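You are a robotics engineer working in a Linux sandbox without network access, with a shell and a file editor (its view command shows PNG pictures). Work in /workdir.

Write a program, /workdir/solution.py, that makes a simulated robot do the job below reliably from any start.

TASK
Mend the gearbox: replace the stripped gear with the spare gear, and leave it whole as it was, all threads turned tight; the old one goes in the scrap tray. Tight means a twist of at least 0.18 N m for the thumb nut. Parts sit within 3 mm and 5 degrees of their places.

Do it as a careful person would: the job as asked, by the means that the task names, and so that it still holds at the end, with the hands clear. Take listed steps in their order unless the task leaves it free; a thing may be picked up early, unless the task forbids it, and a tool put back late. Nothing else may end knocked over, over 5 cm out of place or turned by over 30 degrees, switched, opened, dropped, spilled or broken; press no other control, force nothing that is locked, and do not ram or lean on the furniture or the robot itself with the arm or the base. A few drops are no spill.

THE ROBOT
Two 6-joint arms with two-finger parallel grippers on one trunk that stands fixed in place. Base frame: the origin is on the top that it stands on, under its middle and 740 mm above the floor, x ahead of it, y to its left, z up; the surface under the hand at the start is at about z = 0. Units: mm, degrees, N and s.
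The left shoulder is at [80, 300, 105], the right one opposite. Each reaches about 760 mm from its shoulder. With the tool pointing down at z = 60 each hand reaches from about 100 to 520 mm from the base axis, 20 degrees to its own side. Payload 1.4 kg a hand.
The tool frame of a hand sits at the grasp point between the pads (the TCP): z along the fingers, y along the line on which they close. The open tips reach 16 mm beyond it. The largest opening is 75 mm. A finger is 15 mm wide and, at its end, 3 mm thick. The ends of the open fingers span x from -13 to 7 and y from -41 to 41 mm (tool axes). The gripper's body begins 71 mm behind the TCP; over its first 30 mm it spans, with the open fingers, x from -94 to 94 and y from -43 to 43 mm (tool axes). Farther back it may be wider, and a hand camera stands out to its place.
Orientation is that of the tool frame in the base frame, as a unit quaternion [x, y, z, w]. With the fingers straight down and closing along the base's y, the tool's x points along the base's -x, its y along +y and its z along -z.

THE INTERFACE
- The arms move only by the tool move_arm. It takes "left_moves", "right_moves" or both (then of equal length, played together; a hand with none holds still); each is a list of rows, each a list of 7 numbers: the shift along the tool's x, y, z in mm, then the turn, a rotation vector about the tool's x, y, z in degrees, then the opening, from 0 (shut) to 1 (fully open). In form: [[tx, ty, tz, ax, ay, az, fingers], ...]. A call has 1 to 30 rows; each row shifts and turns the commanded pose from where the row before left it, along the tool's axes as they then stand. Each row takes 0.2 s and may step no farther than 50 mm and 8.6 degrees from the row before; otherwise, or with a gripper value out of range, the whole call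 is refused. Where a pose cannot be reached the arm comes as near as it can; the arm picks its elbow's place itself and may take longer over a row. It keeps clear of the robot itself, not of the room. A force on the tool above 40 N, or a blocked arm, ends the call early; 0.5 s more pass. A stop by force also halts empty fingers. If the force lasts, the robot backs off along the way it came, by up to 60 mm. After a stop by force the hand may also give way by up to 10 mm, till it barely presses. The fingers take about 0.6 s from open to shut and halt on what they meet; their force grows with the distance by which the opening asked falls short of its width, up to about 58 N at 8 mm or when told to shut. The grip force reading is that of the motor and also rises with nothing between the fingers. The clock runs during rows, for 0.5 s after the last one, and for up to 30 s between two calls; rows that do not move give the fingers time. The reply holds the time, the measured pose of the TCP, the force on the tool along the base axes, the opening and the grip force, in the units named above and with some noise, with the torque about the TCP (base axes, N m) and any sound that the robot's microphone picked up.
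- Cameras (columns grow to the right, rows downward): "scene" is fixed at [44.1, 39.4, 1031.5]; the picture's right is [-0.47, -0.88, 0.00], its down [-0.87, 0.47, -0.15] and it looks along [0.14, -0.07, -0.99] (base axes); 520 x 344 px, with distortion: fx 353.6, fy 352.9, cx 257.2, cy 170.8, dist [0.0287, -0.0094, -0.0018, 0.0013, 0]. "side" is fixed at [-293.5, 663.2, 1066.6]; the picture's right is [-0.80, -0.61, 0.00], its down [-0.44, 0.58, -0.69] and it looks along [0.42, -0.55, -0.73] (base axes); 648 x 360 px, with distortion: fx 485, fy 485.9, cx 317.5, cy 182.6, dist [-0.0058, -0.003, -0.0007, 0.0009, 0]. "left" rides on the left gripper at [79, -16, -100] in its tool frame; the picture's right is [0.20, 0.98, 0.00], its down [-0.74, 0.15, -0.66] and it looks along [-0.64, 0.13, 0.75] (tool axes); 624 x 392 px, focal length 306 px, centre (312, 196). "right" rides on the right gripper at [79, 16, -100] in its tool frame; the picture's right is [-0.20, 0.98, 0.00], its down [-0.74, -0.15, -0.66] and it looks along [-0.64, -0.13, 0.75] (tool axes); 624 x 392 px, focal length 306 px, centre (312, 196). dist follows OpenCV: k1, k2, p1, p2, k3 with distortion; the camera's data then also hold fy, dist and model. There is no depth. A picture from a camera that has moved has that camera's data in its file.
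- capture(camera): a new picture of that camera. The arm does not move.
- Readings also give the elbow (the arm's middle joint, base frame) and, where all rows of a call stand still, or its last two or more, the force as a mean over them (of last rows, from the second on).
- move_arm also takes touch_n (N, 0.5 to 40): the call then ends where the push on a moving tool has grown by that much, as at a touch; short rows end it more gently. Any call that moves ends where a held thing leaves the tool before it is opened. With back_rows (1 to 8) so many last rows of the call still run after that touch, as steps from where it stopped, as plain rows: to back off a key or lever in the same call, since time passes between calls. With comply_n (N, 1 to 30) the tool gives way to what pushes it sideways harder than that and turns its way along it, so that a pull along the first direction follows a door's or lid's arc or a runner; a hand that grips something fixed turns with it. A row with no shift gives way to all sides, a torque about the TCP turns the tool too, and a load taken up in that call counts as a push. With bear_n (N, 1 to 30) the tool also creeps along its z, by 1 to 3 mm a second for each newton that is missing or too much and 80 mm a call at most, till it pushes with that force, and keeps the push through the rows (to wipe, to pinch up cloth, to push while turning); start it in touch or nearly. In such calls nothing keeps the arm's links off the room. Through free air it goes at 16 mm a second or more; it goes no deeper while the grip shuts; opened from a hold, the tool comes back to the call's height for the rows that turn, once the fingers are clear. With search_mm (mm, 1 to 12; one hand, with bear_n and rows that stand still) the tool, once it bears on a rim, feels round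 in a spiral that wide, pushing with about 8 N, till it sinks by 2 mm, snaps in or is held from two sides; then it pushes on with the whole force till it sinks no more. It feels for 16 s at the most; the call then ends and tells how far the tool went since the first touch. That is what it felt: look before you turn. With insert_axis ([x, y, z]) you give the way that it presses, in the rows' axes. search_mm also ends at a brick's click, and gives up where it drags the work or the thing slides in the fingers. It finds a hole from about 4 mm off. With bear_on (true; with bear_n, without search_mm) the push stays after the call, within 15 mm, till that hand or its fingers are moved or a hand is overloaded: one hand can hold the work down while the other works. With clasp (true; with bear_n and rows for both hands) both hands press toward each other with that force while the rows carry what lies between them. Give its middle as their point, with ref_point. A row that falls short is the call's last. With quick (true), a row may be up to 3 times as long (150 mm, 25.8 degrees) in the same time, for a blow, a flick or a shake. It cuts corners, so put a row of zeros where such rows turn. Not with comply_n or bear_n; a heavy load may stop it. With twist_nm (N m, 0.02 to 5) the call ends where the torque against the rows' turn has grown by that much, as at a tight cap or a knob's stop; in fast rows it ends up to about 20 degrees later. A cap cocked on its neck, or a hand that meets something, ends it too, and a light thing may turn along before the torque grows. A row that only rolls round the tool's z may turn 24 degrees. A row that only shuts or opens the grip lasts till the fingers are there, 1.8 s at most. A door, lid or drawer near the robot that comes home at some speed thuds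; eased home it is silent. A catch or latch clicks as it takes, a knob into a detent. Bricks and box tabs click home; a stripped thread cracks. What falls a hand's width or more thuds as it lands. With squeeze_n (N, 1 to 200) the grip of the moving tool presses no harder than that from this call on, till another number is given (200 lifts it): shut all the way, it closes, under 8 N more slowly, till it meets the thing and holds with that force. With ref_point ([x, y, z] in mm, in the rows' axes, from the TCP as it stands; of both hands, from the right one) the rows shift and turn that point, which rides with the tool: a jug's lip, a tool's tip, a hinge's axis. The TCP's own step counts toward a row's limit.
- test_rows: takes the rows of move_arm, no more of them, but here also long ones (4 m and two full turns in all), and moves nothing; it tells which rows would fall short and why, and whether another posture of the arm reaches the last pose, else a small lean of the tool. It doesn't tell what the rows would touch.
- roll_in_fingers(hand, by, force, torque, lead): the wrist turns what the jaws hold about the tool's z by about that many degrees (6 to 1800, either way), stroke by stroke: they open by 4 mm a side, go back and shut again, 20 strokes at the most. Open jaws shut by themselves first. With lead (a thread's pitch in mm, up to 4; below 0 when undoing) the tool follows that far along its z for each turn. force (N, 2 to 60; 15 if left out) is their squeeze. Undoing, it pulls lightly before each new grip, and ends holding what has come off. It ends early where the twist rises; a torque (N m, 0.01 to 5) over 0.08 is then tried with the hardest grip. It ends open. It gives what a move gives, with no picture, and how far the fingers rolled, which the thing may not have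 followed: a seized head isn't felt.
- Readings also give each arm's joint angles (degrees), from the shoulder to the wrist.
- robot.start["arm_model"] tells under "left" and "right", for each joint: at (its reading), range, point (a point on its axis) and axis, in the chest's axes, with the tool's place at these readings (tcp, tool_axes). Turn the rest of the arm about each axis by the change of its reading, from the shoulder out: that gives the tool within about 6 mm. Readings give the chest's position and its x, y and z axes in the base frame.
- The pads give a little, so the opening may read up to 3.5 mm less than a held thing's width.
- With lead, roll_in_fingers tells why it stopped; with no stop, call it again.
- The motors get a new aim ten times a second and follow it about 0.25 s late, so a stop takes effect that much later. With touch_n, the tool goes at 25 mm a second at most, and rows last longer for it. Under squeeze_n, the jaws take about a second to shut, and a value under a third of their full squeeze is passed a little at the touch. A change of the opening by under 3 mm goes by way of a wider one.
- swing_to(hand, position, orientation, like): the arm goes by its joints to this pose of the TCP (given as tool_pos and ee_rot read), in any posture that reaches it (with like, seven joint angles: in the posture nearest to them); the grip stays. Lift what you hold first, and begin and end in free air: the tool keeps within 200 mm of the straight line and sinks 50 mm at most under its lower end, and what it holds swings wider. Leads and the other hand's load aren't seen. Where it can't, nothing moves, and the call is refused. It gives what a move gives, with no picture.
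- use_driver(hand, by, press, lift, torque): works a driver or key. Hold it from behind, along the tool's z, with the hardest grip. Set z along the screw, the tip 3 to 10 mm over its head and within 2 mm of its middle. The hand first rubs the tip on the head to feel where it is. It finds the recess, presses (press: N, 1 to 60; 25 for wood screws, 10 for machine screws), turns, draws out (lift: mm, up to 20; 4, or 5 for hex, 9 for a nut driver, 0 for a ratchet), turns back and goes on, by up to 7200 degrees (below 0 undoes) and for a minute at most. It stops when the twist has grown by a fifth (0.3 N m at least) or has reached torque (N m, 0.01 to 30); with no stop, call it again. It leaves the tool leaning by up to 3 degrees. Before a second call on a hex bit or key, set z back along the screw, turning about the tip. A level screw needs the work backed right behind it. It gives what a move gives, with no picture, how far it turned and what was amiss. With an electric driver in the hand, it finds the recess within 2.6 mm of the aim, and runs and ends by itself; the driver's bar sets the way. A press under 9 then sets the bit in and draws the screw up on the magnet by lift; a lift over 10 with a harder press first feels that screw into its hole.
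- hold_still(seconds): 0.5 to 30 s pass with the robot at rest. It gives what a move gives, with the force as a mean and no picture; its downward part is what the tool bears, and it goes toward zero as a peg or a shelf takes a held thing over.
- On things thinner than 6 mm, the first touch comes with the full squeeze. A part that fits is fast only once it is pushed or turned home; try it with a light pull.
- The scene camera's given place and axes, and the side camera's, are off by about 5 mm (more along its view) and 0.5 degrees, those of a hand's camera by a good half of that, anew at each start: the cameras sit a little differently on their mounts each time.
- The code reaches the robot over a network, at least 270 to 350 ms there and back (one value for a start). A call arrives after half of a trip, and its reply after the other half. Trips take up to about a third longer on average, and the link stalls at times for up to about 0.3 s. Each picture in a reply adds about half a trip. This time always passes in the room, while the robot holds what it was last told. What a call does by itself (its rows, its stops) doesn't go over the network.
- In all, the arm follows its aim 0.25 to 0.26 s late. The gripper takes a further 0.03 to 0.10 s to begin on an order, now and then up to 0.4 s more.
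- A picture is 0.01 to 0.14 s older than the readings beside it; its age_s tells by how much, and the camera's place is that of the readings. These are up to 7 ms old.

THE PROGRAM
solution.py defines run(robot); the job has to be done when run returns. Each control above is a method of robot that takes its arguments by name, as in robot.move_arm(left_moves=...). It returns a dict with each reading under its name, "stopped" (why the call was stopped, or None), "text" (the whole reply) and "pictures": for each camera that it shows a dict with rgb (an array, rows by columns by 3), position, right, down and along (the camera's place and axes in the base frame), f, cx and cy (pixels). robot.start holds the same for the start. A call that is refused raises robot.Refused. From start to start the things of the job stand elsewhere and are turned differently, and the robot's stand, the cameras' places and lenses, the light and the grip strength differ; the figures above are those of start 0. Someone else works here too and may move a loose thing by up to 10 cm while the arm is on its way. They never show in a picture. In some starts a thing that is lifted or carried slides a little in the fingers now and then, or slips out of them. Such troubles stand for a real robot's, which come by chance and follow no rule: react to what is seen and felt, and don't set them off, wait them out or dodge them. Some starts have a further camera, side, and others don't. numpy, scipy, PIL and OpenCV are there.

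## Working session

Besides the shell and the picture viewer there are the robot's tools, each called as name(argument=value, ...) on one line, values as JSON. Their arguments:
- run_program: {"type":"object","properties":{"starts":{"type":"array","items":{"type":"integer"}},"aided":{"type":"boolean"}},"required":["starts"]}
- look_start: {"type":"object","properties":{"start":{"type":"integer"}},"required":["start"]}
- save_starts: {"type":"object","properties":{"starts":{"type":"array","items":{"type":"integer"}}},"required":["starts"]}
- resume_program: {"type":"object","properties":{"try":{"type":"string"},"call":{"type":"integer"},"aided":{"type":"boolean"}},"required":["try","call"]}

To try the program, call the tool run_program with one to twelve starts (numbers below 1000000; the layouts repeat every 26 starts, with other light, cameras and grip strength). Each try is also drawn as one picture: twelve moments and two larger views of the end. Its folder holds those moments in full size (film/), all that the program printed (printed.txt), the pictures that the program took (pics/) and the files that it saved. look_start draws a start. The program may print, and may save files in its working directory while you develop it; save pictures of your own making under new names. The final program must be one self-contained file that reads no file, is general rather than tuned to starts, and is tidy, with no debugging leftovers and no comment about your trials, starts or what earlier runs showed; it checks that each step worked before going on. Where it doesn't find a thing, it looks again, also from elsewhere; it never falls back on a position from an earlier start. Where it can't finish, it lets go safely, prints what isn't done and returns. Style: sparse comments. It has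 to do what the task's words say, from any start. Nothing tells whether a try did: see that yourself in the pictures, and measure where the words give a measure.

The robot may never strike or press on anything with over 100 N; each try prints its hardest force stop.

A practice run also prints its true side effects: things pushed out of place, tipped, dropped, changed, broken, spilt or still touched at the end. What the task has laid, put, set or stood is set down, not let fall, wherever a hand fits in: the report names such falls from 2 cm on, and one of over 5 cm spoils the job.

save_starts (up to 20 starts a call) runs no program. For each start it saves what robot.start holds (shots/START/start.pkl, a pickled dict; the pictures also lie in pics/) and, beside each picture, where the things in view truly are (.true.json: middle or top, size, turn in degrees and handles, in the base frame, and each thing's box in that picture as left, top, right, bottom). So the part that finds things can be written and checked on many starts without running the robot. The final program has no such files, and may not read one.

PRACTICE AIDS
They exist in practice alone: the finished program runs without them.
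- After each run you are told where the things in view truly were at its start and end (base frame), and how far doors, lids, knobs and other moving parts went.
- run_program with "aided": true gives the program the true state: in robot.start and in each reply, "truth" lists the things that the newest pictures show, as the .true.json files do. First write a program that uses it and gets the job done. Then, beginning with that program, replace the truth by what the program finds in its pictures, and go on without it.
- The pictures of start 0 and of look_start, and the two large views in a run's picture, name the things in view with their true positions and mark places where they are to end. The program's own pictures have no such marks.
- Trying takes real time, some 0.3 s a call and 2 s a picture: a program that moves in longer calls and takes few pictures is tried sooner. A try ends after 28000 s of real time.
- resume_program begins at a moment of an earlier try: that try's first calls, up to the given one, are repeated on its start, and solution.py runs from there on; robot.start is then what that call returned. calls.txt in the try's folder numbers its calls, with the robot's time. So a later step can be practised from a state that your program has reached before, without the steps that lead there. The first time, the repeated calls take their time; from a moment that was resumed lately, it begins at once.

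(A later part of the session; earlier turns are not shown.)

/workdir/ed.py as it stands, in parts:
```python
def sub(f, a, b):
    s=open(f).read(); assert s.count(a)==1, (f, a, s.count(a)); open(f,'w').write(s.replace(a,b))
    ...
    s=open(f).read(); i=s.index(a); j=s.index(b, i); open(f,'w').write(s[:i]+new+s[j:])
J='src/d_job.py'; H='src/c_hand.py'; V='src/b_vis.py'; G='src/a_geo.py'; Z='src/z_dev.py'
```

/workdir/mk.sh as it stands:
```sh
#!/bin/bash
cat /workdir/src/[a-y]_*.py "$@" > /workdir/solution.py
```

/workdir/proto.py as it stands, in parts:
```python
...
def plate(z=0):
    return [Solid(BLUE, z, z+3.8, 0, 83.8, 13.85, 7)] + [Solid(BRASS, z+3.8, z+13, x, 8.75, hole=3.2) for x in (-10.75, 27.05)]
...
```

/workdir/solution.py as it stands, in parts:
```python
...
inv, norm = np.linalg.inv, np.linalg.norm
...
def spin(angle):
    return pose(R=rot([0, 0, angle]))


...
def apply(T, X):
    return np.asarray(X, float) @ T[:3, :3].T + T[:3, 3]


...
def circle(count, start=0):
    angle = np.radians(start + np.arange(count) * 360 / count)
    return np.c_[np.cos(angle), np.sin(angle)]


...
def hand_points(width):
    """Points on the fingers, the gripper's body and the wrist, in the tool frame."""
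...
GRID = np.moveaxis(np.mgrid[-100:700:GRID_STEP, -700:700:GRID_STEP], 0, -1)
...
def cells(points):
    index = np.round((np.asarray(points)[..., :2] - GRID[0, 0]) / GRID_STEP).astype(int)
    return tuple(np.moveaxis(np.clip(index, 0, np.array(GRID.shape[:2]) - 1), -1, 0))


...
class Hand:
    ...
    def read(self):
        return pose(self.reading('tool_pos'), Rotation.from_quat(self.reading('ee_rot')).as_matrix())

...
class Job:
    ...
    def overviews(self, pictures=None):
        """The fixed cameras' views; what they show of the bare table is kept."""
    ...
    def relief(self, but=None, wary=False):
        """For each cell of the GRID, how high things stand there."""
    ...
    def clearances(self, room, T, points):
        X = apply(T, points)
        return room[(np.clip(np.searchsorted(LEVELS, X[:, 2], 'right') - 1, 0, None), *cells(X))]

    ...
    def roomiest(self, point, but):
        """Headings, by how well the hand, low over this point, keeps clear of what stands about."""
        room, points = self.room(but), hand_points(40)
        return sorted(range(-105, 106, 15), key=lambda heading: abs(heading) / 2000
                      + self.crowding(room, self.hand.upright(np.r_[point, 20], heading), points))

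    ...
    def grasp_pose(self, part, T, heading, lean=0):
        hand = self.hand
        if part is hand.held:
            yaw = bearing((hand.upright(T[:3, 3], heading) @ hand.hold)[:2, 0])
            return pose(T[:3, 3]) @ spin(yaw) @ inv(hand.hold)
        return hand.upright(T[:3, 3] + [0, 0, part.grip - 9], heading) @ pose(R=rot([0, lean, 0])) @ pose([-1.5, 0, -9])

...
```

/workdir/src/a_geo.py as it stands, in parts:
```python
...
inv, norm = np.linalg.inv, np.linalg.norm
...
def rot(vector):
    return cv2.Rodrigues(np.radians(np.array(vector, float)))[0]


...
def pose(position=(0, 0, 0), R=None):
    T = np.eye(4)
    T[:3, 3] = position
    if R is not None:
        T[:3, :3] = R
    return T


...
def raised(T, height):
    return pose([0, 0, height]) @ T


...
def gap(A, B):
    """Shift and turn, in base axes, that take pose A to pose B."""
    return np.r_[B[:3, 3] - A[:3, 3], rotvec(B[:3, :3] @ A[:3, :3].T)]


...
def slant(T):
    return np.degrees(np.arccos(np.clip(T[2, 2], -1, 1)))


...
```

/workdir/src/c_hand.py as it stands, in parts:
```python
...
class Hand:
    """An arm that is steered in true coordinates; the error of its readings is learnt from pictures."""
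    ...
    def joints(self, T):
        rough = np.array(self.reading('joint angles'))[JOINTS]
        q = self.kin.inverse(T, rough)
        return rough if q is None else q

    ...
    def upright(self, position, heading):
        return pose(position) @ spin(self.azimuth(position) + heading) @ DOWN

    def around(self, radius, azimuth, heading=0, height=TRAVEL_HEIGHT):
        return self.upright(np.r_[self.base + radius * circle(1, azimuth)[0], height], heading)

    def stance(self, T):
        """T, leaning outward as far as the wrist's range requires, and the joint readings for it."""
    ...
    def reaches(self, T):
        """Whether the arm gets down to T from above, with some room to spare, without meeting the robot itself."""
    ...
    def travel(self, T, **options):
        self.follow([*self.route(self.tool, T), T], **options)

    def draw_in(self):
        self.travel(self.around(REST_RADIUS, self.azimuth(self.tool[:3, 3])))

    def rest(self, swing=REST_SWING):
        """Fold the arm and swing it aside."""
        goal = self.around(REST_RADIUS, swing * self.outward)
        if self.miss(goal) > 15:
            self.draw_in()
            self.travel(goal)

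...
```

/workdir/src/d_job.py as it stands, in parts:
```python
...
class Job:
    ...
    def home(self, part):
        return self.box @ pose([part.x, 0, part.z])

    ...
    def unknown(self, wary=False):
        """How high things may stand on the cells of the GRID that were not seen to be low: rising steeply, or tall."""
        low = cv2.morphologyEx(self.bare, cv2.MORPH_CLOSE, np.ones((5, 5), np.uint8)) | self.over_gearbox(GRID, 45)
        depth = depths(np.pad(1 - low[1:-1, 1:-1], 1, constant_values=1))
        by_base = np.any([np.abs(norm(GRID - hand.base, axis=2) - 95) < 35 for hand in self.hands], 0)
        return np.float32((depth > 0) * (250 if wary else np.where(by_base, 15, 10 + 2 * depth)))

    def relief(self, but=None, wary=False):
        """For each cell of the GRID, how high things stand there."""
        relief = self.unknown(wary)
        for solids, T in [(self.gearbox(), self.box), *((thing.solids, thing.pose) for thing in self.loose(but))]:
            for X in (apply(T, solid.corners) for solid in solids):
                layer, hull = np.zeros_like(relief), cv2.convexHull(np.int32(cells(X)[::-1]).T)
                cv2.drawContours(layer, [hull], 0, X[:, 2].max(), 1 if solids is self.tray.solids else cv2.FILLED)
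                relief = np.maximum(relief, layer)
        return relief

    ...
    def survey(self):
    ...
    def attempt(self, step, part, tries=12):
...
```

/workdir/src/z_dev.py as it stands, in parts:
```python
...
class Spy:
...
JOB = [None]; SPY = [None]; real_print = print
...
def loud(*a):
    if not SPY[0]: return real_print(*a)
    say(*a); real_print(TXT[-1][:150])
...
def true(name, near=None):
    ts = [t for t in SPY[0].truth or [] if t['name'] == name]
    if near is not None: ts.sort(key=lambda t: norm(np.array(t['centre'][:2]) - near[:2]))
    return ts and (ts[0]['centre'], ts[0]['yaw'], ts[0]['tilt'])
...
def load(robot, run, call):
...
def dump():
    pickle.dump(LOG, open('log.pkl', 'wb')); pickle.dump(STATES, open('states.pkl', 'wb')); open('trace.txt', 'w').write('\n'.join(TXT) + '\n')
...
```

```bash
cd /workdir && python - <<'E'
import cv2, numpy as np, pickle
ims=[cv2.imread(f'runs/046_start454/pics/{n}.png') for n in ('195_right','203_scene','207_right','204_side')]
out=np.zeros((784,1296,3),np.uint8)
for k,i in enumerate(ims): out[k//2*392:k//2*392+i.shape[0], k%2*648:k%2*648+i.shape[1]]=i
cv2.imwrite('v/a.png',out)
s=pickle.load(open('shots/0/start.pkl','rb'))
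print(s['arm_model']['right'])
E
sed -n 1,200p src/a_geo.py | grep -n "class Kinematics" -A55; grep -n "GRID" src/a_geo.py src/b_vis.py | head
```

```text
{'at': [0.33, 26.63, 0.0, 73.71, 81.61, 89.79, 0.48], 'range': [[-148.0, 173.0], [-88.0, 118.0], [0.0, 0.0], [2.0, 175.0], [-88.0, 88.0], [2.0, 178.0], [-118.0, 118.0]], 'point': [[60.0, -300.0, -40.9], [80.0, -299.9, 0.0], [80.0, -299.9, 0.0], [198.3, -299.2, 236.0], [450.1, -297.7, 251.1], [487.1, -297.5, 175.8], [446.4, -297.6, 141.9]], 'axis': [[0.0, 0.0, 1.0], [-0.0058, 1.0, 0.0], [0.0, 0.0, 0.0], [-0.0058, 1.0, 0.0], [-0.0058, 1.0, 0.0], [-0.9994, -0.0058, 0.034], [-0.034, 0.0035, -0.9994]], 'slides': [False, False, False, False, False, False, False], 'tcp': [398.0, -297.0, 12.4], 'tool_axes': [[-0.9994, 0.0025, 0.034], [0.0026, 1.0, 0.0034], [-0.034, 0.0035, -0.9994]]}
128:class Kinematics:
129-    def __init__(self, start, side):
130-        model, chest = start['arm_model'][side], np.array(start['chest position'])
131-        self.zero, self.limits = np.array(model['at'])[JOINTS], np.array(model['range'])[JOINTS]
132-        self.points = np.array(model['point'])[JOINTS] + chest
133-        self.axes = np.array(model['axis'])[JOINTS]
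134-        self.axes /= norm(self.axes, axis=1)[:, None]
135-        self.tool = pose(model['tcp'] + chest, Rotation.from_matrix(np.array(model['tool_axes']).T).as_matrix())
136-
137-    def chain(self, q):
138-        T, axes, points = np.eye(4), [], []
139-        for axis, point, angle in zip(self.axes, self.points, q - self.zero):
140-            axes.append(T[:3, :3] @ axis)
141-            points.append(apply(T, point))
142-            R = rot(axis * angle)
143-            T = T @ pose(point - R @ point, R)
144-        return T @ self.tool, np.array(axes), np.array(points)
145-
146-    def forward(self, q):
147-        return self.chain(q)[0]
148-
149-    def inverse(self, goal, q):
150-        """Joint angles near q for the pose, or None."""
151-        for _ in range(30):
152-            T, axes, points = self.chain(q)
153-            error = gap(T, goal)
154-            if np.abs(error).max() < 1e-3:
155-                return q
156-            J = np.vstack([np.radians(np.cross(axes, T[:3, 3] - points).T), axes.T])
157-            step = np.linalg.solve(J.T @ J + 1e-4 * np.eye(6), J.T @ error)
158-            q = q + step * min(1, 20 / np.abs(step).max())
159-        return None
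160-
161-    def margin(self, q):
162-        return -99 if q is None else np.minimum(q - self.limits[:, 0], self.limits[:, 1] - q).min()
src/b_vis.py:150:GRID_STEP = 2
src/b_vis.py:151:GRID = np.moveaxis(np.mgrid[-100:700:GRID_STEP, -700:700:GRID_STEP], 0, -1)
src/b_vis.py:169:    index = np.round((np.asarray(points)[..., :2] - GRID[0, 0]) / GRID_STEP).astype(int)
src/b_vis.py:170:    return tuple(np.moveaxis(np.clip(index, 0, np.array(GRID.shape[:2]) - 1), -1, 0))
src/b_vis.py:174:    return cv2.getStructuringElement(cv2.MORPH_ELLIPSE, (int(diameter / GRID_STEP) | 1,) * 2)
src/b_vis.py:179:    return cv2.distanceTransform(np.uint8(plan), cv2.DIST_L2, 5) * GRID_STEP
src/b_vis.py:250:        """Where on the GRID this colour is seen, were everything at this height."""
src/b_vis.py:251:        tints, seen = self.tints(GRID, z)
src/b_vis.py:262:                points = GRID[contour[:, 0, 1], contour[:, 0, 0]].astype(np.float32)
src/b_vis.py:265:                misfit = np.abs(np.log(np.array([a + GRID_STEP, b + GRID_STEP]) / [length, width])).max()
```

View /workdir/v/a.png

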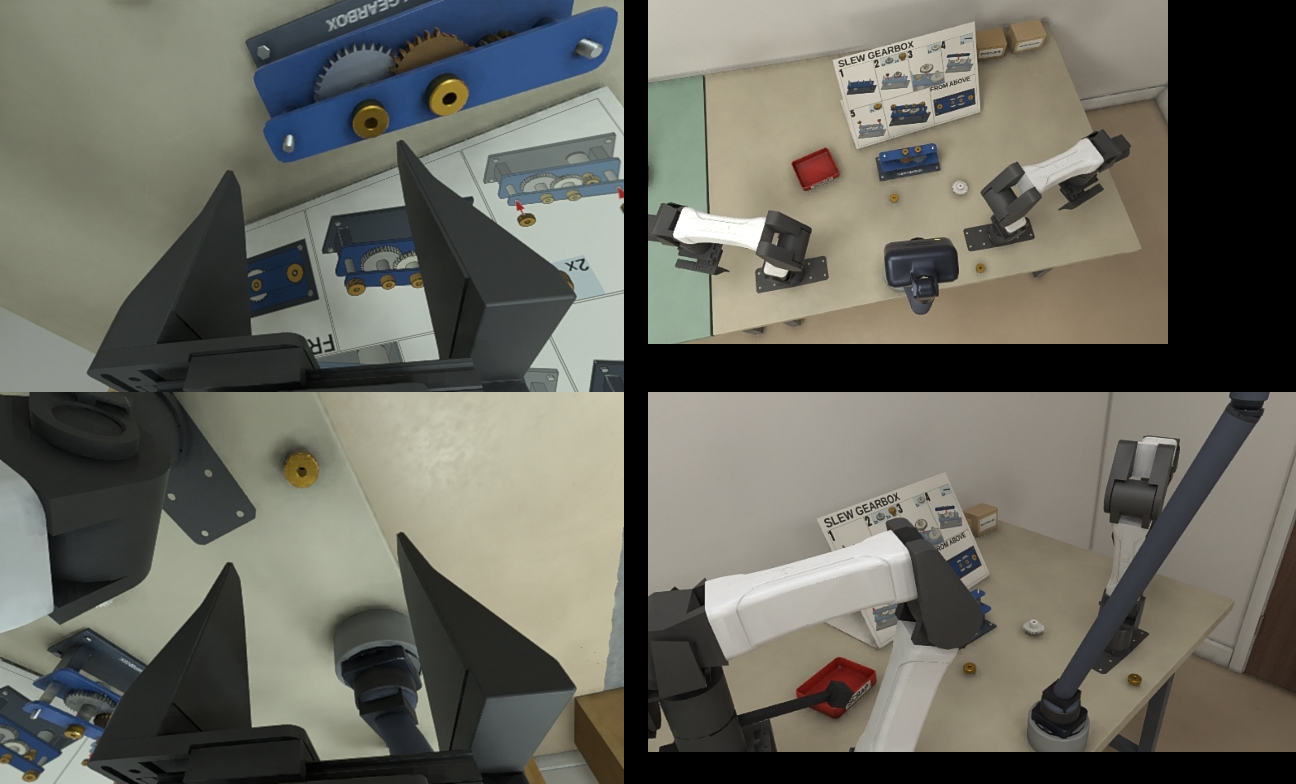

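```bash
cd /workdir && cat > src/zz_probe.py <<'E'


def run(robot):
    hand = Hand(robot, 'right')
    Hand(robot, 'left').rest()
    hand.draw_in()
    texts = {}
    for azimuth in (137, 45):
      hand.travel(hand.around(130, azimuth))
      for radius in (100, 119, 140):
        for lean in (0, 15, -15, 30, -30):
            line = ''
            for heading in range(-105, 106, 30):
                p = hand.around(radius, azimuth)[:2, 3]
                T = hand.upright(np.r_[p, 10.5], heading) @ pose(R=rot([0, lean, 0])) @ pose([-1.5, 0, -9])
                try:
                    aims = [hand.stance(E)[1] for E in (raised(T, 100), T)]
                except OutOfReach:
                    line += ' --'; continue
                lead_in = np.linspace(hand.joints(hand.command), aims[0], 4, endpoint=False)[1:]
                way = [hand.command, *map(hand.kin.forward, (*lead_in, *aims))]
                rows = [[*np.round(gap(pose(), inv(A) @ B), 1).tolist(), 1] for A, B in zip(way, way[1:])]
                text = robot.test_rows(right_moves=rows)['text']
                key = re.sub(r'-?\d+(\.\d+)?', '#', text)[:260]
                texts.setdefault(key, (len(texts), text[:330]))
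                line += f' {texts[key][0]}' + ('r' if hand.reaches(T) else '.') + f'{slant(hand.stance(T)[0] @ inv(T)):.0f}'
            print(azimuth, radius, lean, line)
    for k, t in texts.values(): print(k, repr(t))
E
./mk.sh src/zz_probe.py; grep -n "def hand_points" -A22 src/*.py
```

```text
src/b_vis.py:127:def hand_points(width):
src/b_vis.py-128-    """Points on the fingers, the gripper's body and the wrist, in the tool frame."""
src/b_vis.py-129-    hulls = [(hull + [0, width / 2, 0]) * [1, k, 1] for hull in FINGER_HULLS for k in (1, -1)]
src/b_vis.py-130-    fingers = np.vstack([np.linspace(a, b, 5) for hull in hulls for a, b in combinations(hull, 2)])
src/b_vis.py-131-    body = np.mgrid[-94:94:16j, -43:43:8j, -71:-101:2j].reshape(3, -1).T
src/b_vis.py-132-    wrist = np.mgrid[-40:40:5j, -40:40:5j, -130:-220:4j].reshape(3, -1).T
src/b_vis.py-133-    return np.vstack([np.unique(np.round(fingers), axis=0), body, wrist])
src/b_vis.py-134-
src/b_vis.py-135-
src/b_vis.py-136-# ---------------------------------------------------------------- pictures
src/b_vis.py-137-
src/b_vis.py-138-def sample(image, pixels):
src/b_vis.py-139-    count = pixels.size // 2
src/b_vis.py-140-    grid = np.resize(pixels.astype(np.float32), (count // 512 + 1, 512, 2))
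src/b_vis.py-141-    values = cv2.remap(image, grid, None, cv2.INTER_LINEAR, borderMode=cv2.BORDER_REPLICATE)
src/b_vis.py-142-    return values.reshape(grid.size // 2, -1)[:count].reshape(pixels.shape[:-1] + image.shape[2:])
src/b_vis.py-143-
src/b_vis.py-144-
src/b_vis.py-145-def given_pose(picture):
src/b_vis.py-146-    axes = np.c_[picture['right'], picture['down'], picture['along']]
src/b_vis.py-147-    return pose(picture['position'], Rotation.from_matrix(axes).as_matrix())
src/b_vis.py-148-
src/b_vis.py-149-
```

run_program(starts=[454], aided=true)

```text
start 454: the program ran to its end; ended at 196 s after 413 calls; force stops 0; side effects: none; picture: runs/047_start454/film.png
truly, at the start (base frame, mm): motor pinion middle [330.0, -43.0, 61.0], turned -90.0 degrees; output gear middle [330.0, -114.0, 66.0], turned -90.0 degrees; spare gear middle [218.0, -222.0, 14.0], turned 74.0 degrees; bearing plate middle [330.0, -87.0, 87.0], turned -90.0 degrees; thumb nut middle [330.0, -15.0, 92.0], turned -90.0 degrees; thumb nut middle [330.0, -159.0, 92.0], turned -90.0 degrees; stripped gear middle [330.0, -76.0, 66.0], turned -90.0 degrees; scrap top [361.0, 195.0, 4.0], turned -75.0 degrees; scrap tray middle [361.0, 195.0, 14.0], turned -75.0 degrees; gearbox leaflet middle [533.0, -133.0, 133.0], turned -82.0 degrees; box of circlips middle [700.0, -438.0, 37.0], turned -92.0 degrees; box of motor brushes middle [708.0, -573.0, 37.0], turned -87.0 degrees
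truly, at the end (base frame, mm): motor pinion middle [330.0, -43.0, 61.0], turned -90.0 degrees; output gear middle [330.0, -114.0, 66.0], turned -90.0 degrees; spare gear middle [218.0, -222.0, 14.0], turned 74.0 degrees; bearing plate middle [330.0, -87.0, 87.0], turned -90.0 degrees; thumb nut middle [330.0, -15.0, 92.0], turned -90.0 degrees; thumb nut middle [330.0, -159.0, 92.0], turned -90.0 degrees; stripped gear middle [330.0, -76.0, 66.0], turned -90.0 degrees; scrap top [361.0, 195.0, 4.0], turned -75.0 degrees; scrap tray middle [361.0, 195.0, 14.0], turned -75.0 degrees; gearbox leaflet middle [533.0, -133.0, 133.0], turned -82.0 degrees
.0 3.0 3.0 -- --
137 100 -30  -- -- 2.0 2.0 1.0 2.0 -- --
137 119 0  3.0 3.0 3.0 3.0 3.0 3.0 3.0 3.0
137 119 15  2.0 2.0 3.0 6r0 3.0 3.0 5.0 --
137 119 -15  3.0 3.0 3.0 3.0 2.0 3.0 3.0 3.0
137 119 30  2.0 2.0 4.0 6r0 6r0 6r0 -- --
137 119 -30  -- -- 3.0 3.0 1.0 3.0 -- --
137 140 0  3.0 6.0 6r0 6r0 3.0 6r0 6r0 6.0
137 140 15  3.0 6.0 6r0 6r0 6r0 6r0 6r0 --
137 140 -15  6.0 6r0 6.0 3.0 3.0 6r0 6r0 6.0
137 140 30  2.0 4.0 4.0 6r0 6r0 6r0 -- --
137 140 -30  -- 6.0 3.0 3.0 1.0 3.0 6.0 --
45 100 0  0.0 4.0 6r0 3.0 2.0 2.0 1.0 0.0
45 100 15  -- 4.0 6r0 3.0 3.0 2.0 1.0 --
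45 100 -15  0.0 1.0 3.0 3.0 2.0 2.0 1.0 0.0
45 100 30  -- 7.0 6r0 6r0 3.0 2.0 1.0 --
45 100 -30  -- -- 2.0 3.0 1.0 2.0 -- --
45 119 0  3.0 3.0 6r0 3.0 3.0 3.0 2.0 3.0
45 119 15  3.0 6r0 6r0 6r0 3.0 3.0 2.0 2.0
45 119 -15  3.0 3.0 5r0 3.0 2.0 2.0 3.0 3.0
45 119 30  3.0 6r0 6r0 6r0 6r0 3.0 2.0 2.0
45 119 -30  -- -- 3.0 3.0 1.0 2.0 -- --
45 140 0  6r0 6r0 6r0 6r0 3.0 6r0 6r0 3.0
45 140 15  6r0 6r0 6r0 6r0 6r0 6r0 6.0 3.0
45 140 -15  6.0 6r0 6r0 3.0 3.0 3.0 6r0 6.0
45 140 30  6r0 6r0 6r0 6r0 6r0 6r0 3.0 2.0
45 140 -30  -- 3.0 6r0 3.0 4.0 3.0 6r0 --
0 "right hand would fall short: row 3, 4, 5 (row 3: the arm would meet the robot's body; short by 7.0 mm and 22.0 degrees; no clear posture reaches the last pose from here)"
1 "right hand would fall short: row 4, 5 (row 4: the arm would meet the robot's body; short by 8.0 mm and 19.0 degrees; no clear posture reaches the last pose from here)"
2 "right hand would fall short: row 5 (row 5: the arm would meet the robot's body; short by 58.0 mm and 0.0 degrees; no clear posture reaches the last pose from here)"
3 "right hand would fall short: row 5 (row 5: the arm would meet the robot's body; short by 74.0 mm and 0.0 degrees; no clear posture reaches the last pose from here; it does with the tool turned by [-10.0, -11.0, 0.0] degrees about the base axes)"
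4 "right hand would fall short: row 4, 5 (row 4: the arm would meet the robot's body; short by 8.0 mm and 20.0 degrees; no clear posture reaches the last pose from here; it does with the tool turned by [-7.0, -29.0, 0.0] degrees about the base axes)"
5 "right hand would fall short: row 5 (row 5: the arm would meet the robot's body; short by 58.0 mm and 7.0 degrees; another posture of the arm reaches the last pose)"
6 'every row is in reach'
7 "right hand would fall short: row 4, 5 (row 4: the arm would meet the robot's body; short by 2.0 mm and 21.0 degrees; another posture of the arm reaches the last pose)"
```

```bash
cd /workdir && ./mk.sh && cmp solution.py old/final_v2.py && echo restored
```

```text
restored
```

```bash
cd /workdir && cat runs/046_start454/pics/203_scene.json | head -c 600; echo; cat > t50.py <<'E'
import json, pickle, sys, cv2, numpy as np
import solution as S
from solution import *
run='runs/046_start454/pics/'
def pic(n):
    d=json.load(open(run+n+'.json')); d['rgb']=cv2.imread(run+n+'.png')[:,:,::-1].copy(); return d
class R: start=pickle.load(open('shots/0/start.pkl','rb'))
job=Job(R); job.cameras=['scene']; job.hand=job.hands[1]
job.box=pose([330,-87,0])@spin(-90)
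for n in ('000','007','020','203'): job.overviews({'scene':pic(n+'_scene')})
nut=job.nuts[1]; nut.fitted=False; nut.pose=pose([-27,-219,0])
job.tray.pose=pose([361,195,0]); job.spare.pose=pose([218,-222,0])
room=job.room(nut,wary=False); points=hand_points(nut.width+15)
for lean in (0,15,-15,30,-30):
    line=''
    for h in range(-105,106,15):
        T=job.grasp_pose(nut,nut.pose,h,lean)
        try: line+=f'{job.clearances(room,job.hand.stance(T)[0],points).min():4.0f}'
        except OutOfReach: line+='  --'
    print(f'{lean:4d}',line)
print(job.roomiest(nut.pose[:2,3],nut))
r=job.relief(nut); im=cv2.applyColorMap(np.uint8(np.clip(r*2,0,255)),cv2.COLORMAP_VIRIDIS)
cv2.circle(im,tuple(int(c) for c in cells(nut.pose[:3,3])[::-1]),6,(0,0,255),1)
cv2.imwrite('v/a.png',im[::-1,::-1])
E
python t50.py; python - <<'E'
import json,glob
seen=set()
for f in glob.glob('/workdir/shots/*/pics/*.true.json'):
    d=json.load(open(f)); L=d if isinstance(d,list) else d.get('things',d)
    for t in L:
        c=t.get('centre') or t.get('middle')
        if c and c[0]<110: seen.add((t['name'],round(c[0],-1),round(c[1],-1)))
print(sorted(seen))
E
```

```text
{"position": [-261.6, 52.1, 1310.4], "right": [-0.1976, -0.9803, 0.0], "down": [-0.8928, 0.18, -0.413], "along": [0.4048, -0.0816, -0.9107], "f": 463.2, "cx": 257.2, "cy": 170.8, "fy": 462.2, "dist": [0.0287, -0.0094, -0.0018, 0.0013, 0], "model": "radial", "age_s": 0.03}
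   0    0   0   0   4   4   0   0   0   0   0   0   0   0   0   0
  15    0   0   0   0   0   0   0   0   0   0   0   0   0  --  --
 -15    0   0   0   0   4   4   0   0   0   0   0   6   0   0   0
  30    0   0   0   0   0   0   0   0   0   0   0   0  --  --  --
 -30   --   0   0   0   0   0   0   0   0   0   0   4   0   0  --
[-75, 0, -105, -90, -60, -15, 15, 45, 30, -45, 60, -30, 75, 90, 105]
[('scrap tray', 100.0, 130.0), ('spare gear', 40.0, 120.0)]
```

View /workdir/v/a.png

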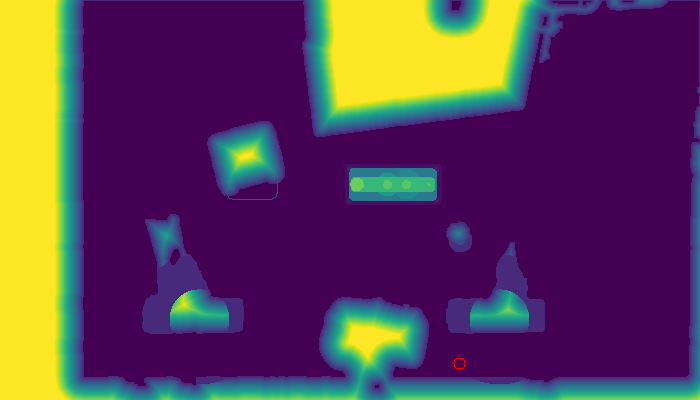

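```bash
cd /workdir && cat ed.py | head -20; python - <<'E'
p='src/d_job.py'; s=open(p).read()
old="""        by_base = np.any([np.abs(norm(GRID - hand.base, axis=2) - 95) < 35 for hand in self.hands], 0)
"""
new="""        radius = np.min([norm(GRID - hand.base, axis=2) for hand in self.hands], 0)
        by_base = (radius > 60) & (radius < np.where(GRID[..., 0] < 0, 250, 130))
"""
assert old in s; open(p,'w').write(s.replace(old,new))
E
./mk.sh; python t50.py; grep -n "^LEVELS" src/*.py; cp old/final_v2.py solution.py
```

```text
def sub(f, a, b):
    s=open(f).read(); assert s.count(a)==1, (f, a, s.count(a)); open(f,'w').write(s.replace(a,b))
def between(f, a, b, new):
    s=open(f).read(); i=s.index(a); j=s.index(b, i); open(f,'w').write(s[:i]+new+s[j:])
J='src/d_job.py'; H='src/c_hand.py'; V='src/b_vis.py'; G='src/a_geo.py'; Z='src/z_dev.py'
   0   10   4   4   4   4   0   0   0   2   6  10   6   2   0   0
  15    0   0   0   0   0   0   0   0   0   0   4   0   0  --  --
 -15    8   4   2   2   4   4   0   0   0   0   0   6   0   0   0
  30    0   0   0   0   0   0   0   0   0   0   0   0  --  --  --
 -30   --   2   0   0   4   0   0   0   0   0   0   4   0   0  --
[-75, 0, -105, -90, -60, -15, 15, 45, 30, -45, 60, -30, 75, 90, 105]
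src/b_vis.py:152:LEVELS = np.arange(0, 121, 3)
```

```bash
cd /workdir && ./mk.sh && cat >> t50.py <<'E'
for h,lean in ((-15,15),(0,15),(-15,30),(15,30)):
    T=job.hand.stance(job.grasp_pose(nut,nut.pose,h,lean))[0]; c=job.clearances(room,T,points); X=apply(T,points)
    k=np.where(c<=3)[0]; print(h,lean,len(k)); 
    for i in k[::max(1,len(k)//5)]: print('   ',points[i],X[i].round(),r[cells(X[i])].round(), norm(X[i,:2]-job.hand.base).round())
E
python t50.py | tail -28; cp old/final_v2.py solution.py
```

```text
-15 15 17
    [-20.  20.  -7.] [ -57. -209.   20.] 15.0 149.0
    [-18.  20.  -6.] [ -56. -210.   20.] 15.0 147.0
    [-17.  21.  -6.] [ -56. -212.   20.] 15.0 146.0
    [-16.  19.  -1.] [ -53. -213.   16.] 0.0 143.0
    [-16.  24.  -1.] [ -58. -215.   16.] 15.0 145.0
    [-8. 24.  0.] [ -53. -222.   17.] 0.0 138.0
0 15 14
    [-20.  20.  -7.] [ -59. -217.   20.] 15.0 145.0
    [-20.  26.  -7.] [ -63. -221.   20.] 15.0 146.0
    [-18.  25.  -6.] [ -61. -222.   20.] 15.0 144.0
    [-17.  21.  -6.] [ -57. -220.   20.] 15.0 142.0
    [-17.  26.  -6.] [ -61. -223.   20.] 15.0 143.0
    [-16.  21.  -1.] [ -56. -221.   16.] 15.0 140.0
    [-16.  24.  -1.] [ -58. -223.   16.] 15.0 141.0
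-15 30 30
    [-25.  20. -13.] [ -62. -201.   16.] 15.0 157.0
    [-20.  25.  -7.] [ -62. -210.   14.] 15.0 152.0
    [-17.  21.  -6.] [ -57. -210.   14.] 15.0 148.0
    [-16.  19.  -1.] [ -54. -212.   10.] 0.0 144.0
    [-8. 24.  0.] [ -54. -221.   14.] 0.0 139.0
15 30 22
    [-25.  20. -13.] [ -66. -221.   16.] 15.0 149.0
    [-25.  27. -13.] [ -70. -227.   16.] 15.0 149.0
    [-18.  20.  -6.] [ -58. -225.   14.] 15.0 140.0
    [-17.  21.  -6.] [ -58. -227.   14.] 15.0 139.0
    [-17.  26.  -6.] [ -60. -231.   14.] 15.0 139.0
    [-16.  23.  -1.] [ -56. -230.   10.] 15.0 135.0
```

```bash
cd /workdir && cp old/src_ctx8/d_job.py src/d_job.py && python - <<'E'
from ed import *
sub(J, """        relief = self.unknown(wary)
        for solids""", """        relief = self.unknown(wary)
        for hand in () if wary else self.hands:  # what is not table close behind an arm is the floor
            rear = (GRID[..., 0] < hand.base[0] - 60) & (norm(GRID - hand.base, axis=2) < 250)
            relief[rear] = np.minimum(relief[rear], 2)
        for solids""")
E
./mk.sh; python t50.py | head -12; cp old/final_v2.py solution.py
```

```text
   0   12   4   6   6   4  10  12  16  20  24  28  22  14   6  12
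  15    0   0   0   0   0   8  10   8  16  22  26  20  16  --  --
 -15   14  10   8   6   8   8   0   0   0   0   0   6   0   0   0
  30    0   0   0   0   0   0   0   0   8  18  22  18  --  --  --
 -30   --  10   8   6   8   0   0   0   0   0   0   4   0   0  --
[-75, 0, -105, -90, -60, -15, 15, 45, 30, -45, 60, -30, 75, 90, 105]
-15 15 0
0 15 0
-15 30 4
    [ -94.          -30.71428571 -101.        ] [-74. -86.  58.] 51.0 253.0
    [ -94.          -18.42857143 -101.        ] [-85. -93.  58.] 70.0 253.0
    [ -94.           -6.14285714 -101.        ] [-95. -99.  58.] 90.0 254.0
```

save_starts(starts=[454])

```text
shots/454: start.pkl, pics/000_scene.true.json, pics/000_right.true.json, pics/000_left.true.json, pics/000_side.true.json
```

```bash
cd /workdir && cat > src/zz_t2.py <<'E'


def run(robot):
    shot = pickle.load(open('/workdir/shots/454/start.pkl', 'rb'))
    robot = SPY[0] = Spy(robot); robot.start = {**shot, **robot.start, 'pictures': shot['pictures']}
    job = JOB[0] = Job(robot)
    for nut in job.nuts: nut.fitted = False
    try:
        job.survey()
        job.plate.pose, job.old.pose = job.home(job.plate), job.home(job.old)
        job.nuts[0].pose = pose([225, -22, 0]); job.nuts[1].upset = True; job.nuts[1].pose = pose([300, -160, 0])
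        job.attempt(job.remove, job.nuts[1], 3); loud('found', job.nuts[1].pose[:3, 3])
        job.attempt(job.fasten, job.nuts[1], 4); loud('end')
    except Exception as e: loud('CRASH', repr(e), [(f.name, f.lineno) for f in traceback.extract_tb(e.__traceback__)][-3:])
    finally: dump()
E
./mk.sh src/z_dev.py src/zz_t2.py
```

```text
(no output)
```

resume_program(try="046_start454", call=165, aided=true)

```text
start 454: the program ran to its end; ended at 619 s after 136 calls; force stops 0; side effects: none; picture: runs/049_start454/film.png
truly, at the start (base frame, mm): motor pinion middle [330.0, -43.0, 61.0], turned -90.0 degrees; output gear middle [330.0, -114.0, 66.0], turned -90.0 degrees; spare gear middle [218.0, -222.0, 14.0], turned 74.0 degrees; bearing plate middle [330.0, -87.0, 87.0], turned -90.0 degrees; thumb nut middle [330.0, -15.0, 92.0], turned -90.0 degrees; thumb nut middle [330.0, -159.0, 92.0], turned -90.0 degrees; stripped gear middle [330.0, -76.0, 66.0], turned -90.0 degrees; scrap top [361.0, 195.0, 4.0], turned -75.0 degrees; scrap tray middle [361.0, 195.0, 14.0], turned -75.0 degrees; gearbox leaflet middle [533.0, -133.0, 133.0], turned -82.0 degrees; box of circlips middle [700.0, -438.0, 37.0], turned -92.0 degrees; box of motor brushes middle [708.0, -573.0, 37.0], turned -87.0 degrees
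truly, at the end (base frame, mm): motor pinion middle [330.0, -43.0, 61.0], turned -90.0 degrees; output gear middle [330.0, -114.0, 66.0], turned -90.0 degrees; spare gear middle [218.0, -222.0, 14.0], turned 74.0 degrees; bearing plate middle [330.0, -87.0, 87.0], turned -90.0 degrees; thumb nut middle [330.0, -159.0, 91.0], turned 109.0 degrees; thumb nut middle [-27.0, -219.0, 7.0], turned -171.0 degrees; stripped gear middle [330.0, -76.0, 66.0], turned -90.0 degrees; scrap top [361.0, 195.0, 4.0], turned -75.0 degrees; gearbox leaflet middle [533.0, -133.0, 133.0], turned -82.0 degrees; scrap tray middle [361.0, 195.0, 14.0], turned -75.0 degrees
[24 420s] found [233.93 -12.34  -0.81]
[136 618s] end
```

```bash
cd /workdir && cp old/final_v2.py solution.py; ls runs | tail -2; cut -c1-170 runs/$(ls runs | tail -1)/trace.txt | grep -v "settle\|stroke\|sight" | tail -45
```

```text
047_start454
049_start454
[4 377s] check_camera [ 80.72  15.34 -99.58] [-0.1   0.02  5.08]
[12 394s] == find spare gear
[14 403s] measure spare gear True 1.00 42 [ 0.29  0.11  0.34 -0.01  0.02 -0.  ] [ 226.63 -215.22    0.34] tilt 0.0 ([218.0, -222.0, 14.0], 74.0, 0)
[14 403s] survey [339.71 -78.88] -90.3 [ 226.63 -215.22] [372.63 203.52] [-0.16  0.25  0.29 -0.3   0.92  0.34  8.05 10.23  3.06  0.42  0.36  0.11  0.    0.   -0.02]
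[14 403s] == remove thumb nut
[14 403s] == find thumb nut
[16 406s] measure thumb nut False 0.00 0 None [ 300. -160.    0.] tilt 0.0 ([225.0, -22.0, 7.0], -157.0, 0)
[22 420s] measure scrap tray True 0.82 132 [ 8.43 -8.53 -5.68  0.14  0.05 -0.18] [378.67 213.87  -5.68] tilt 0.1 ([361.0, 195.0, 14.0], -75.0, 0)
[22 420s] make_out thumb nut True [239.11 -10.15] [234.01 -12.28  10.02] 4 ([225.0, -22.0, 7.0], -157.0, 0)
[23 420s] measure thumb nut True 0.95 40 [-0.19  0.29 -0.81  0.01 -0.    0.  ] [233.93 -12.34  -0.81] tilt 0.0 ([225.0, -22.0, 7.0], -157.0, 0)
[24 420s] approach [233.93 -12.34] (-15, 0)
[24 420s] found [233.93 -12.34  -0.81]
[24 420s] == fasten thumb nut
[24 420s] == find thumb nut
[26 429s] measure thumb nut True 0.96 44 [-1.44 -0.97 -0.87  0.    0.    0.  ] [235.63 -12.67  -1.67] tilt 0.0 ([225.0, -22.0, 7.0], -157.0, 0)
[27 429s] approach [235.63 -12.67] (-15, 0)
[29 432s] measure thumb nut True 0.91 41 [ 0.96  0.42  1.45 -0.    0.   -0.  ] [234.65 -12.29  -0.22] tilt 0.0 ([225.0, -22.0, 7.0], -157.0, 0)
[32 436s] measure thumb nut True 0.82 45 [ 0.63  1.1   0.74 -0.   -0.   -0.  ] [233.43 -12.62   0.52] tilt 0.0 ([225.0, -22.0, 7.0], -157.0, 0)
[39 443s] measure thumb nut True 0.81 42 [-0.58  0.29  1.62 -0.    0.01 -0.  ] [233.64 -13.23   2.13] tilt 0.0 ([225.0, -22.0, 7.0], -157.0, 0)
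[43 448s] close_on thumb nut 23.6 39.8 [ 1.09  0.05 18.5 ]
[45 450s] measure thumb nut True 0.87 27 [-0.65 -0.12 -0.26  0.03 -0.06  0.  ] [233.89 -15.49  23.24] tilt 0.1 ([225.0, -24.0, 28.0], -157.0, 0)
[47 456s] measure thumb nut True 0.97 35 [ 0.16  0.05  0.13 -0.05 -0.04 -0.  ] [ 341.64 -150.64  106.78] tilt 0.7 ([332.0, -159.0, 113.0], 148.0, 1)
[50 459s] measure thumb nut True 0.97 35 [-0.14 -0.06 -0.21  0.06  0.09  0.  ] [ 339.18 -150.95  106.3 ] tilt 0.2 ([330.0, -159.0, 113.0], 148.0, 1)
[55 464s] measure thumb nut True 0.97 36 [-0.02  0.06  0.07 -0.01  0.06 -0.  ] [ 339.38 -151.11  101.57] tilt 0.2 ([330.0, -159.0, 108.0], 148.0, 1)
[63 475s] thread_on 91.2 [7.7, 4.6, 4.9]
[63 475s] == screw thumb nut
[69 486s] close_on thumb nut 24.3 40.1 [ 2.29  0.84 19.95]
[74 497s] close_on thumb nut 23.6 40.6 [ 1.48  0.68 20.28]
[80 510s] close_on thumb nut 24.0 41.0 [ 2.74  0.64 19.99]
[87 524s] close_on thumb nut 24.0 40.8 [ 1.87  0.59 20.11]
[92 535s] close_on thumb nut 23.7 40.5 [ 0.98  0.46 19.82]
[97 546s] close_on thumb nut 24.0 39.9 [ 2.67  0.56 19.71]
[102 558s] close_on thumb nut 24.1 39.4 [ 0.4   0.31 20.02]
[107 570s] close_on thumb nut 23.7 39.9 [ 1.63  0.23 20.34]
[113 583s] close_on thumb nut 23.8 40.2 [ 1.5   0.48 20.16]
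[118 594s] close_on thumb nut 24.0 40.0 [ 1.25  0.21 20.33]
[119 598s]   !! ['stopped in row 9 (right hand): the torque grew by the amount asked; the commanded pose is now the measured one']
[131 612s] tighten True -29 -56 0.71 85.5
[136 618s] measure thumb nut True 0.96 66 [ 0.03 -0.   -0.14 -0.03 -0.03  0.  ] [ 339.28 -150.91   85.36] tilt 0.0 ([330.0, -159.0, 91.0], 109.0, 0)
[136 618s] end
```

```bash
cd /workdir && sed -i 's/job.nuts\[0\].pose = pose(\[225, -22, 0\]); /job.nuts[0].pose = pose([234, -12, 0]); job.find(job.nuts[0]); /' src/zz_t2.py && ./mk.sh src/z_dev.py src/zz_t2.py
```

```text
(no output)
```

resume_program(try="046_start454", call=165, aided=true)

```text
start 454: the program ran to its end; ended at 685 s after 186 calls; force stops 0; side effects: none; picture: runs/050_start454/film.png
truly, at the start (base frame, mm): motor pinion middle [330.0, -43.0, 61.0], turned -90.0 degrees; output gear middle [330.0, -114.0, 66.0], turned -90.0 degrees; spare gear middle [218.0, -222.0, 14.0], turned 74.0 degrees; bearing plate middle [330.0, -87.0, 87.0], turned -90.0 degrees; thumb nut middle [330.0, -15.0, 92.0], turned -90.0 degrees; thumb nut middle [330.0, -159.0, 92.0], turned -90.0 degrees; stripped gear middle [330.0, -76.0, 66.0], turned -90.0 degrees; scrap top [361.0, 195.0, 4.0], turned -75.0 degrees; scrap tray middle [361.0, 195.0, 14.0], turned -75.0 degrees; gearbox leaflet middle [533.0, -133.0, 133.0], turned -82.0 degrees; box of circlips middle [700.0, -438.0, 37.0], turned -92.0 degrees; box of motor brushes middle [708.0, -573.0, 37.0], turned -87.0 degrees
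truly, at the end (base frame, mm): motor pinion middle [330.0, -43.0, 61.0], turned -90.0 degrees; output gear middle [330.0, -114.0, 66.0], turned -90.0 degrees; spare gear middle [218.0, -222.0, 14.0], turned 74.0 degrees; bearing plate middle [330.0, -87.0, 87.0], turned -90.0 degrees; thumb nut middle [225.0, -22.0, 7.0], turned -157.0 degrees; thumb nut middle [330.0, -159.0, 91.0], turned -43.0 degrees; stripped gear middle [330.0, -76.0, 66.0], turned -90.0 degrees; scrap top [361.0, 195.0, 4.0], turned -75.0 degrees; gearbox leaflet middle [533.0, -133.0, 133.0], turned -82.0 degrees; scrap tray middle [361.0, 195.0, 14.0], turned -75.0 degrees
[32 431s] found [ -19.29 -207.82    0.21]
[55 463s]   !! ["right hand out of reach, approached as far as the arm can: row 13 (row 13: the arm would meet the robot's body; short by 5.0 mm and 3
[55 463s] the right arm does not get to [143. -63.  59.]; trying again
[57 465s]   !! ["right hand out of reach, approached as far as the arm can: row 2 (row 2: the arm would meet the robot's body; short by 15.0 mm and 6.
[59 468s]   !! ["right hand out of reach, approached as far as the arm can: row 2 (row 2: the arm would meet the robot's body; short by 18.0 mm and 6.
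[61 470s]   !! ["right hand out of reach, approached as far as the arm can: row 2 (row 2: the arm would meet the robot's body; short by 16.0 mm and 6.
[61 470s] the thumb nut could not be set down; trying again
[63 472s]   !! ["right hand out of reach, approached as far as the arm can: row 2 (row 2: the arm would meet the robot's body; short by 17.0 mm and 6.
[67 476s]   !! ["right hand out of reach, approached as far as the arm can: row 2 (row 2: the arm would meet the robot's body; short by 13.0 mm and 2.
[186 684s] end
```

```bash
cd /workdir && cp old/final_v2.py solution.py; ls runs | tail -2; cut -c1-170 runs/$(ls runs | tail -1)/trace.txt | grep -v "settle\|stroke\|sight" | tail -n +6 | head -50
```

```text
049_start454
050_start454
[16 406s] measure thumb nut True 0.83 57 [ 0.95 -0.87 -0.82  0.   -0.01  0.  ] [234.95 -12.87  -0.82] tilt 0.0 ([225.0, -22.0, 7.0], -157.0, 0)
[16 406s] == remove thumb nut
[16 406s] == find thumb nut
[18 410s] measure thumb nut False 0.00 0 None [ 300. -160.    0.] tilt 0.0 ([225.0, -22.0, 7.0], -157.0, 0)
[25 431s] measure thumb nut True 0.94 65 [ 2.45 -4.16  0.21 -0.   -0.    0.  ] [ -19.29 -207.82    0.21] tilt 0.0 ([-27.0, -219.0, 7.0], -171.0, 0)
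[32 431s] approach [ -19.29 -207.82] (60, 0)
[32 431s] found [ -19.29 -207.82    0.21]
[32 431s] == fasten thumb nut
[32 431s] == find thumb nut
[34 436s] measure thumb nut True 0.91 63 [ 0.12 -1.06  0.22 -0.01 -0.   -0.  ] [ -18.63 -206.99    0.43] tilt 0.0 ([-27.0, -219.0, 7.0], -171.0, 0)
[41 436s] approach [ -18.63 -206.99] (60, 0)
[43 446s] measure thumb nut True 0.94 66 [ 0.67  1.91  2.26  0.   -0.01 -0.  ] [ -20.45 -207.86    2.69] tilt 0.0 ([-27.0, -219.0, 7.0], -171.0, 0)
[48 451s] measure thumb nut True 0.92 69 [-0.26 -0.03  0.65  0.   -0.01 -0.  ] [ -20.25 -208.03    3.34] tilt 0.0 ([-27.0, -219.0, 7.0], -171.0, 0)
[51 454s] measure thumb nut True 0.92 68 [-0.29 -0.28  0.78  0.02 -0.01 -0.  ] [ -19.84 -208.03    4.11] tilt 0.0 ([-27.0, -219.0, 7.0], -171.0, 0)
[52 457s] close_on thumb nut 24.4 40.4 [ 1.01  0.3  18.67]
[54 459s] measure thumb nut True 0.88 36 [ 0.74 -0.47 -0.34  0.1  -0.04  0.  ] [ -19.19 -207.89   26.62] tilt 0.1 ([-28.0, -219.0, 30.0], -171.0, 0)
[55 463s]   !! ["right hand out of reach, approached as far as the arm can: row 13 (row 13: the arm would meet the robot's body; short by 5.0 mm and 3.0 degrees)"]
[55 463s] the right arm does not get to [143. -63.  59.]; trying again
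[55 463s] == recover thumb nut
[55 463s] == park
[56 463s] free_spot [ 332. -236.    0.] 0
[57 465s]   !! ["right hand out of reach, approached as far as the arm can: row 2 (row 2: the arm would meet the robot's body; short by 15.0 mm and 6.0 degrees)"]
[58 465s] free_spot [ 220. -140.    0.] 0
[59 468s]   !! ["right hand out of reach, approached as far as the arm can: row 2 (row 2: the arm would meet the robot's body; short by 18.0 mm and 6.0 degrees)"]
[60 468s] free_spot [ 332. -348.    0.] 0
[61 470s]   !! ["right hand out of reach, approached as far as the arm can: row 2 (row 2: the arm would meet the robot's body; short by 16.0 mm and 6.0 degrees)"]
[61 470s] the thumb nut could not be set down; trying again
[61 470s] == recover thumb nut
[61 470s] == park
[62 470s] free_spot [ 268. -444.    0.] 0
[63 472s]   !! ["right hand out of reach, approached as far as the arm can: row 2 (row 2: the arm would meet the robot's body; short by 17.0 mm and 6.0 degrees)"]
[66 472s] free_spot [ 380. -476.    0.] 0
[67 476s]   !! ["right hand out of reach, approached as far as the arm can: row 2 (row 2: the arm would meet the robot's body; short by 13.0 mm and 2.0 degrees)"]
[76 476s] free_spot [ 156. -476.    0.] 0
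[79 492s] measure thumb nut True 0.88 36 [ 0.17  0.09 -0.28  0.03 -0.09  0.  ] [ 154.24 -478.69   34.01] tilt 0.5 ([149.0, -487.0, 40.0], -99.0, 0)
[87 504s] lower 0.9 [-0.7, 0.1, 1.9] [ 154.57 -479.98   20.2 ] 0
[90 508s] measure thumb nut True 0.73 55 [ 0.62 -0.35 -0.38  0.01 -0.    0.  ] [ 153.3  -478.95    0.52] tilt 0.0 ([149.0, -488.0, 7.0], -99.0, 0)
[90 508s] == fasten thumb nut
[90 508s] == find thumb nut
[92 511s] measure thumb nut True 0.88 61 [-0.25 -0.85 -0.84  0.   -0.    0.  ] [ 153.25 -480.15   -0.84] tilt 0.0 ([149.0, -488.0, 7.0], -99.0, 0)
[93 511s] approach [ 153.25 -480.15] (-45, 0)
[95 514s] measure thumb nut True 0.76 53 [-1.17 -0.35  0.03  0.01 -0.   -0.  ] [ 154.42 -479.81   -0.81] tilt 0.0 ([149.0, -488.0, 7.0], -99.0, 0)
[97 517s] measure thumb nut True 0.86 60 [-0.35  0.5   1.85  0.02 -0.   -0.  ] [ 154.77 -480.31    1.05] tilt 0.0 ([149.0, -488.0, 7.0], -99.0, 0)
[100 520s] measure thumb nut True 0.81 61 [-0.02 -1.7   0.08  0.01  0.   -0.  ] [ 154.79 -478.61    1.12] tilt 0.0 ([149.0, -488.0, 7.0], -99.0, 0)
[105 527s] close_on thumb nut 24.0 40.0 [ 0.82 -0.14 19.77]
[107 528s] measure thumb nut True 0.83 34 [ 0.49 -0.19  0.05  0.08 -0.05  0.  ] [ 153.68 -478.56   22.3 ] tilt 0.2 ([149.0, -488.0, 28.0], -99.0, 1)
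[109 535s] measure thumb nut True 0.92 34 [-0.19 -0.11  0.33  0.28 -0.12 -0.  ] [ 339.96 -152.25  109.67] tilt 1.0 ([330.0, -161.0, 116.0], -3.0, 2)
[111 537s] measure thumb nut True 0.95 35 [ 0.1   0.04 -0.16  0.01 -0.22  0.  ] [ 339.66 -151.21  105.3 ] tilt 0.3 ([330.0, -159.0, 112.0], -2.0, 1)
[113 539s] measure thumb nut True 0.97 37 [ 0.02 -0.02  0.    0.03 -0.14  0.  ] [ 338.97 -151.44  102.34] tilt 0.6 ([329.0, -160.0, 109.0], -2.0, 1)
[117 545s] thread_on 92.1 [2.5, 1.5, 0.3]
```

```bash
cd /workdir && python - <<'E'
import pickle, numpy as np
from scipy.spatial.transform import Rotation as R
L=pickle.load(open('runs/050_start454/log.pkl','rb'))
for e in L[52:80]:
    if e['name']=='move_arm':
        p=np.array(e['r']['right_tool_pos']); d=p[:2]-[60,-300]
        print(e['call'], p, round(np.hypot(*d)), round(np.degrees(np.arctan2(d[1],d[0]))), e['r']['right_joint angles'], len(e['kw']['right_moves']), e['r']['right_wrist_force'])
E
grep -n "def swivel" -A8 src/a_geo.py
```

```text
53 [ -31.8 -220.5   44.6] 121 139 [151.5, -25.1, 0.0, 142.4, 62.9, 89.2, -40.0] 4 [0.8, 0.4, -1.8]
55 [  -1.7 -142.6  131.4] 169 111 [114.7, -13.3, 0.0, 114.8, 78.6, 89.0, -16.7] 30 [-0.2, -1.4, -0.7]
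57 [  -1.6 -141.2  132.8] 170 111 [114.7, -13.3, 0.0, 114.5, 78.6, 89.2, -16.7] 28 [-0.5, -1.0, -1.2]
59 [  -1.6 -139.9  133.5] 172 111 [114.6, -13.2, 0.0, 114.2, 78.7, 89.2, -16.8] 16 [-0.4, -0.4, -1.3]
61 [  -1.6 -139.9  133.6] 172 111 [114.6, -13.2, 0.0, 114.2, 78.7, 89.2, -16.8] 30 [0.0, -0.9, -1.9]
63 [  -1.6 -139.8  133.6] 172 111 [114.6, -13.2, 0.0, 114.2, 78.7, 89.2, -16.8] 30 [0.6, -2.1, -1.2]
67 [  -1.6 -139.8  133.7] 172 111 [114.6, -13.2, 0.0, 114.1, 78.7, 89.2, -16.8] 30 [-0.1, -0.9, -1.5]
77 [ 240.3 -280.9   56.6] 181 6 [4.2, -8.2, 0.0, 128.0, 60.2, 89.2, 4.8] 30 [-2.0, 0.7, -3.0]
78 [ 148.6 -490.4   53.1] 210 -65 [-71.0, -2.8, 0.0, 124.0, 58.6, 89.2, 25.9] 22 [0.1, 1.6, -0.2]
80 [ 148.9 -490.8   46.3] 210 -65 [-71.0, -1.8, 0.0, 124.8, 57.2, 89.1, 25.9] 3 [1.0, -0.3, 0.2]
67:def swivel(A, B):
68-    """Poses from A on that lead to B in small turns."""
69-    way = gap(A, B)
70-    return [nudged(A, share * way) for share in np.linspace(0, 1, int(norm(way[3:]) / 12), endpoint=False)]
71-
72-
73-def bearing(v):
74-    return np.degrees(np.arctan2(v[1], v[0]))
75-
```

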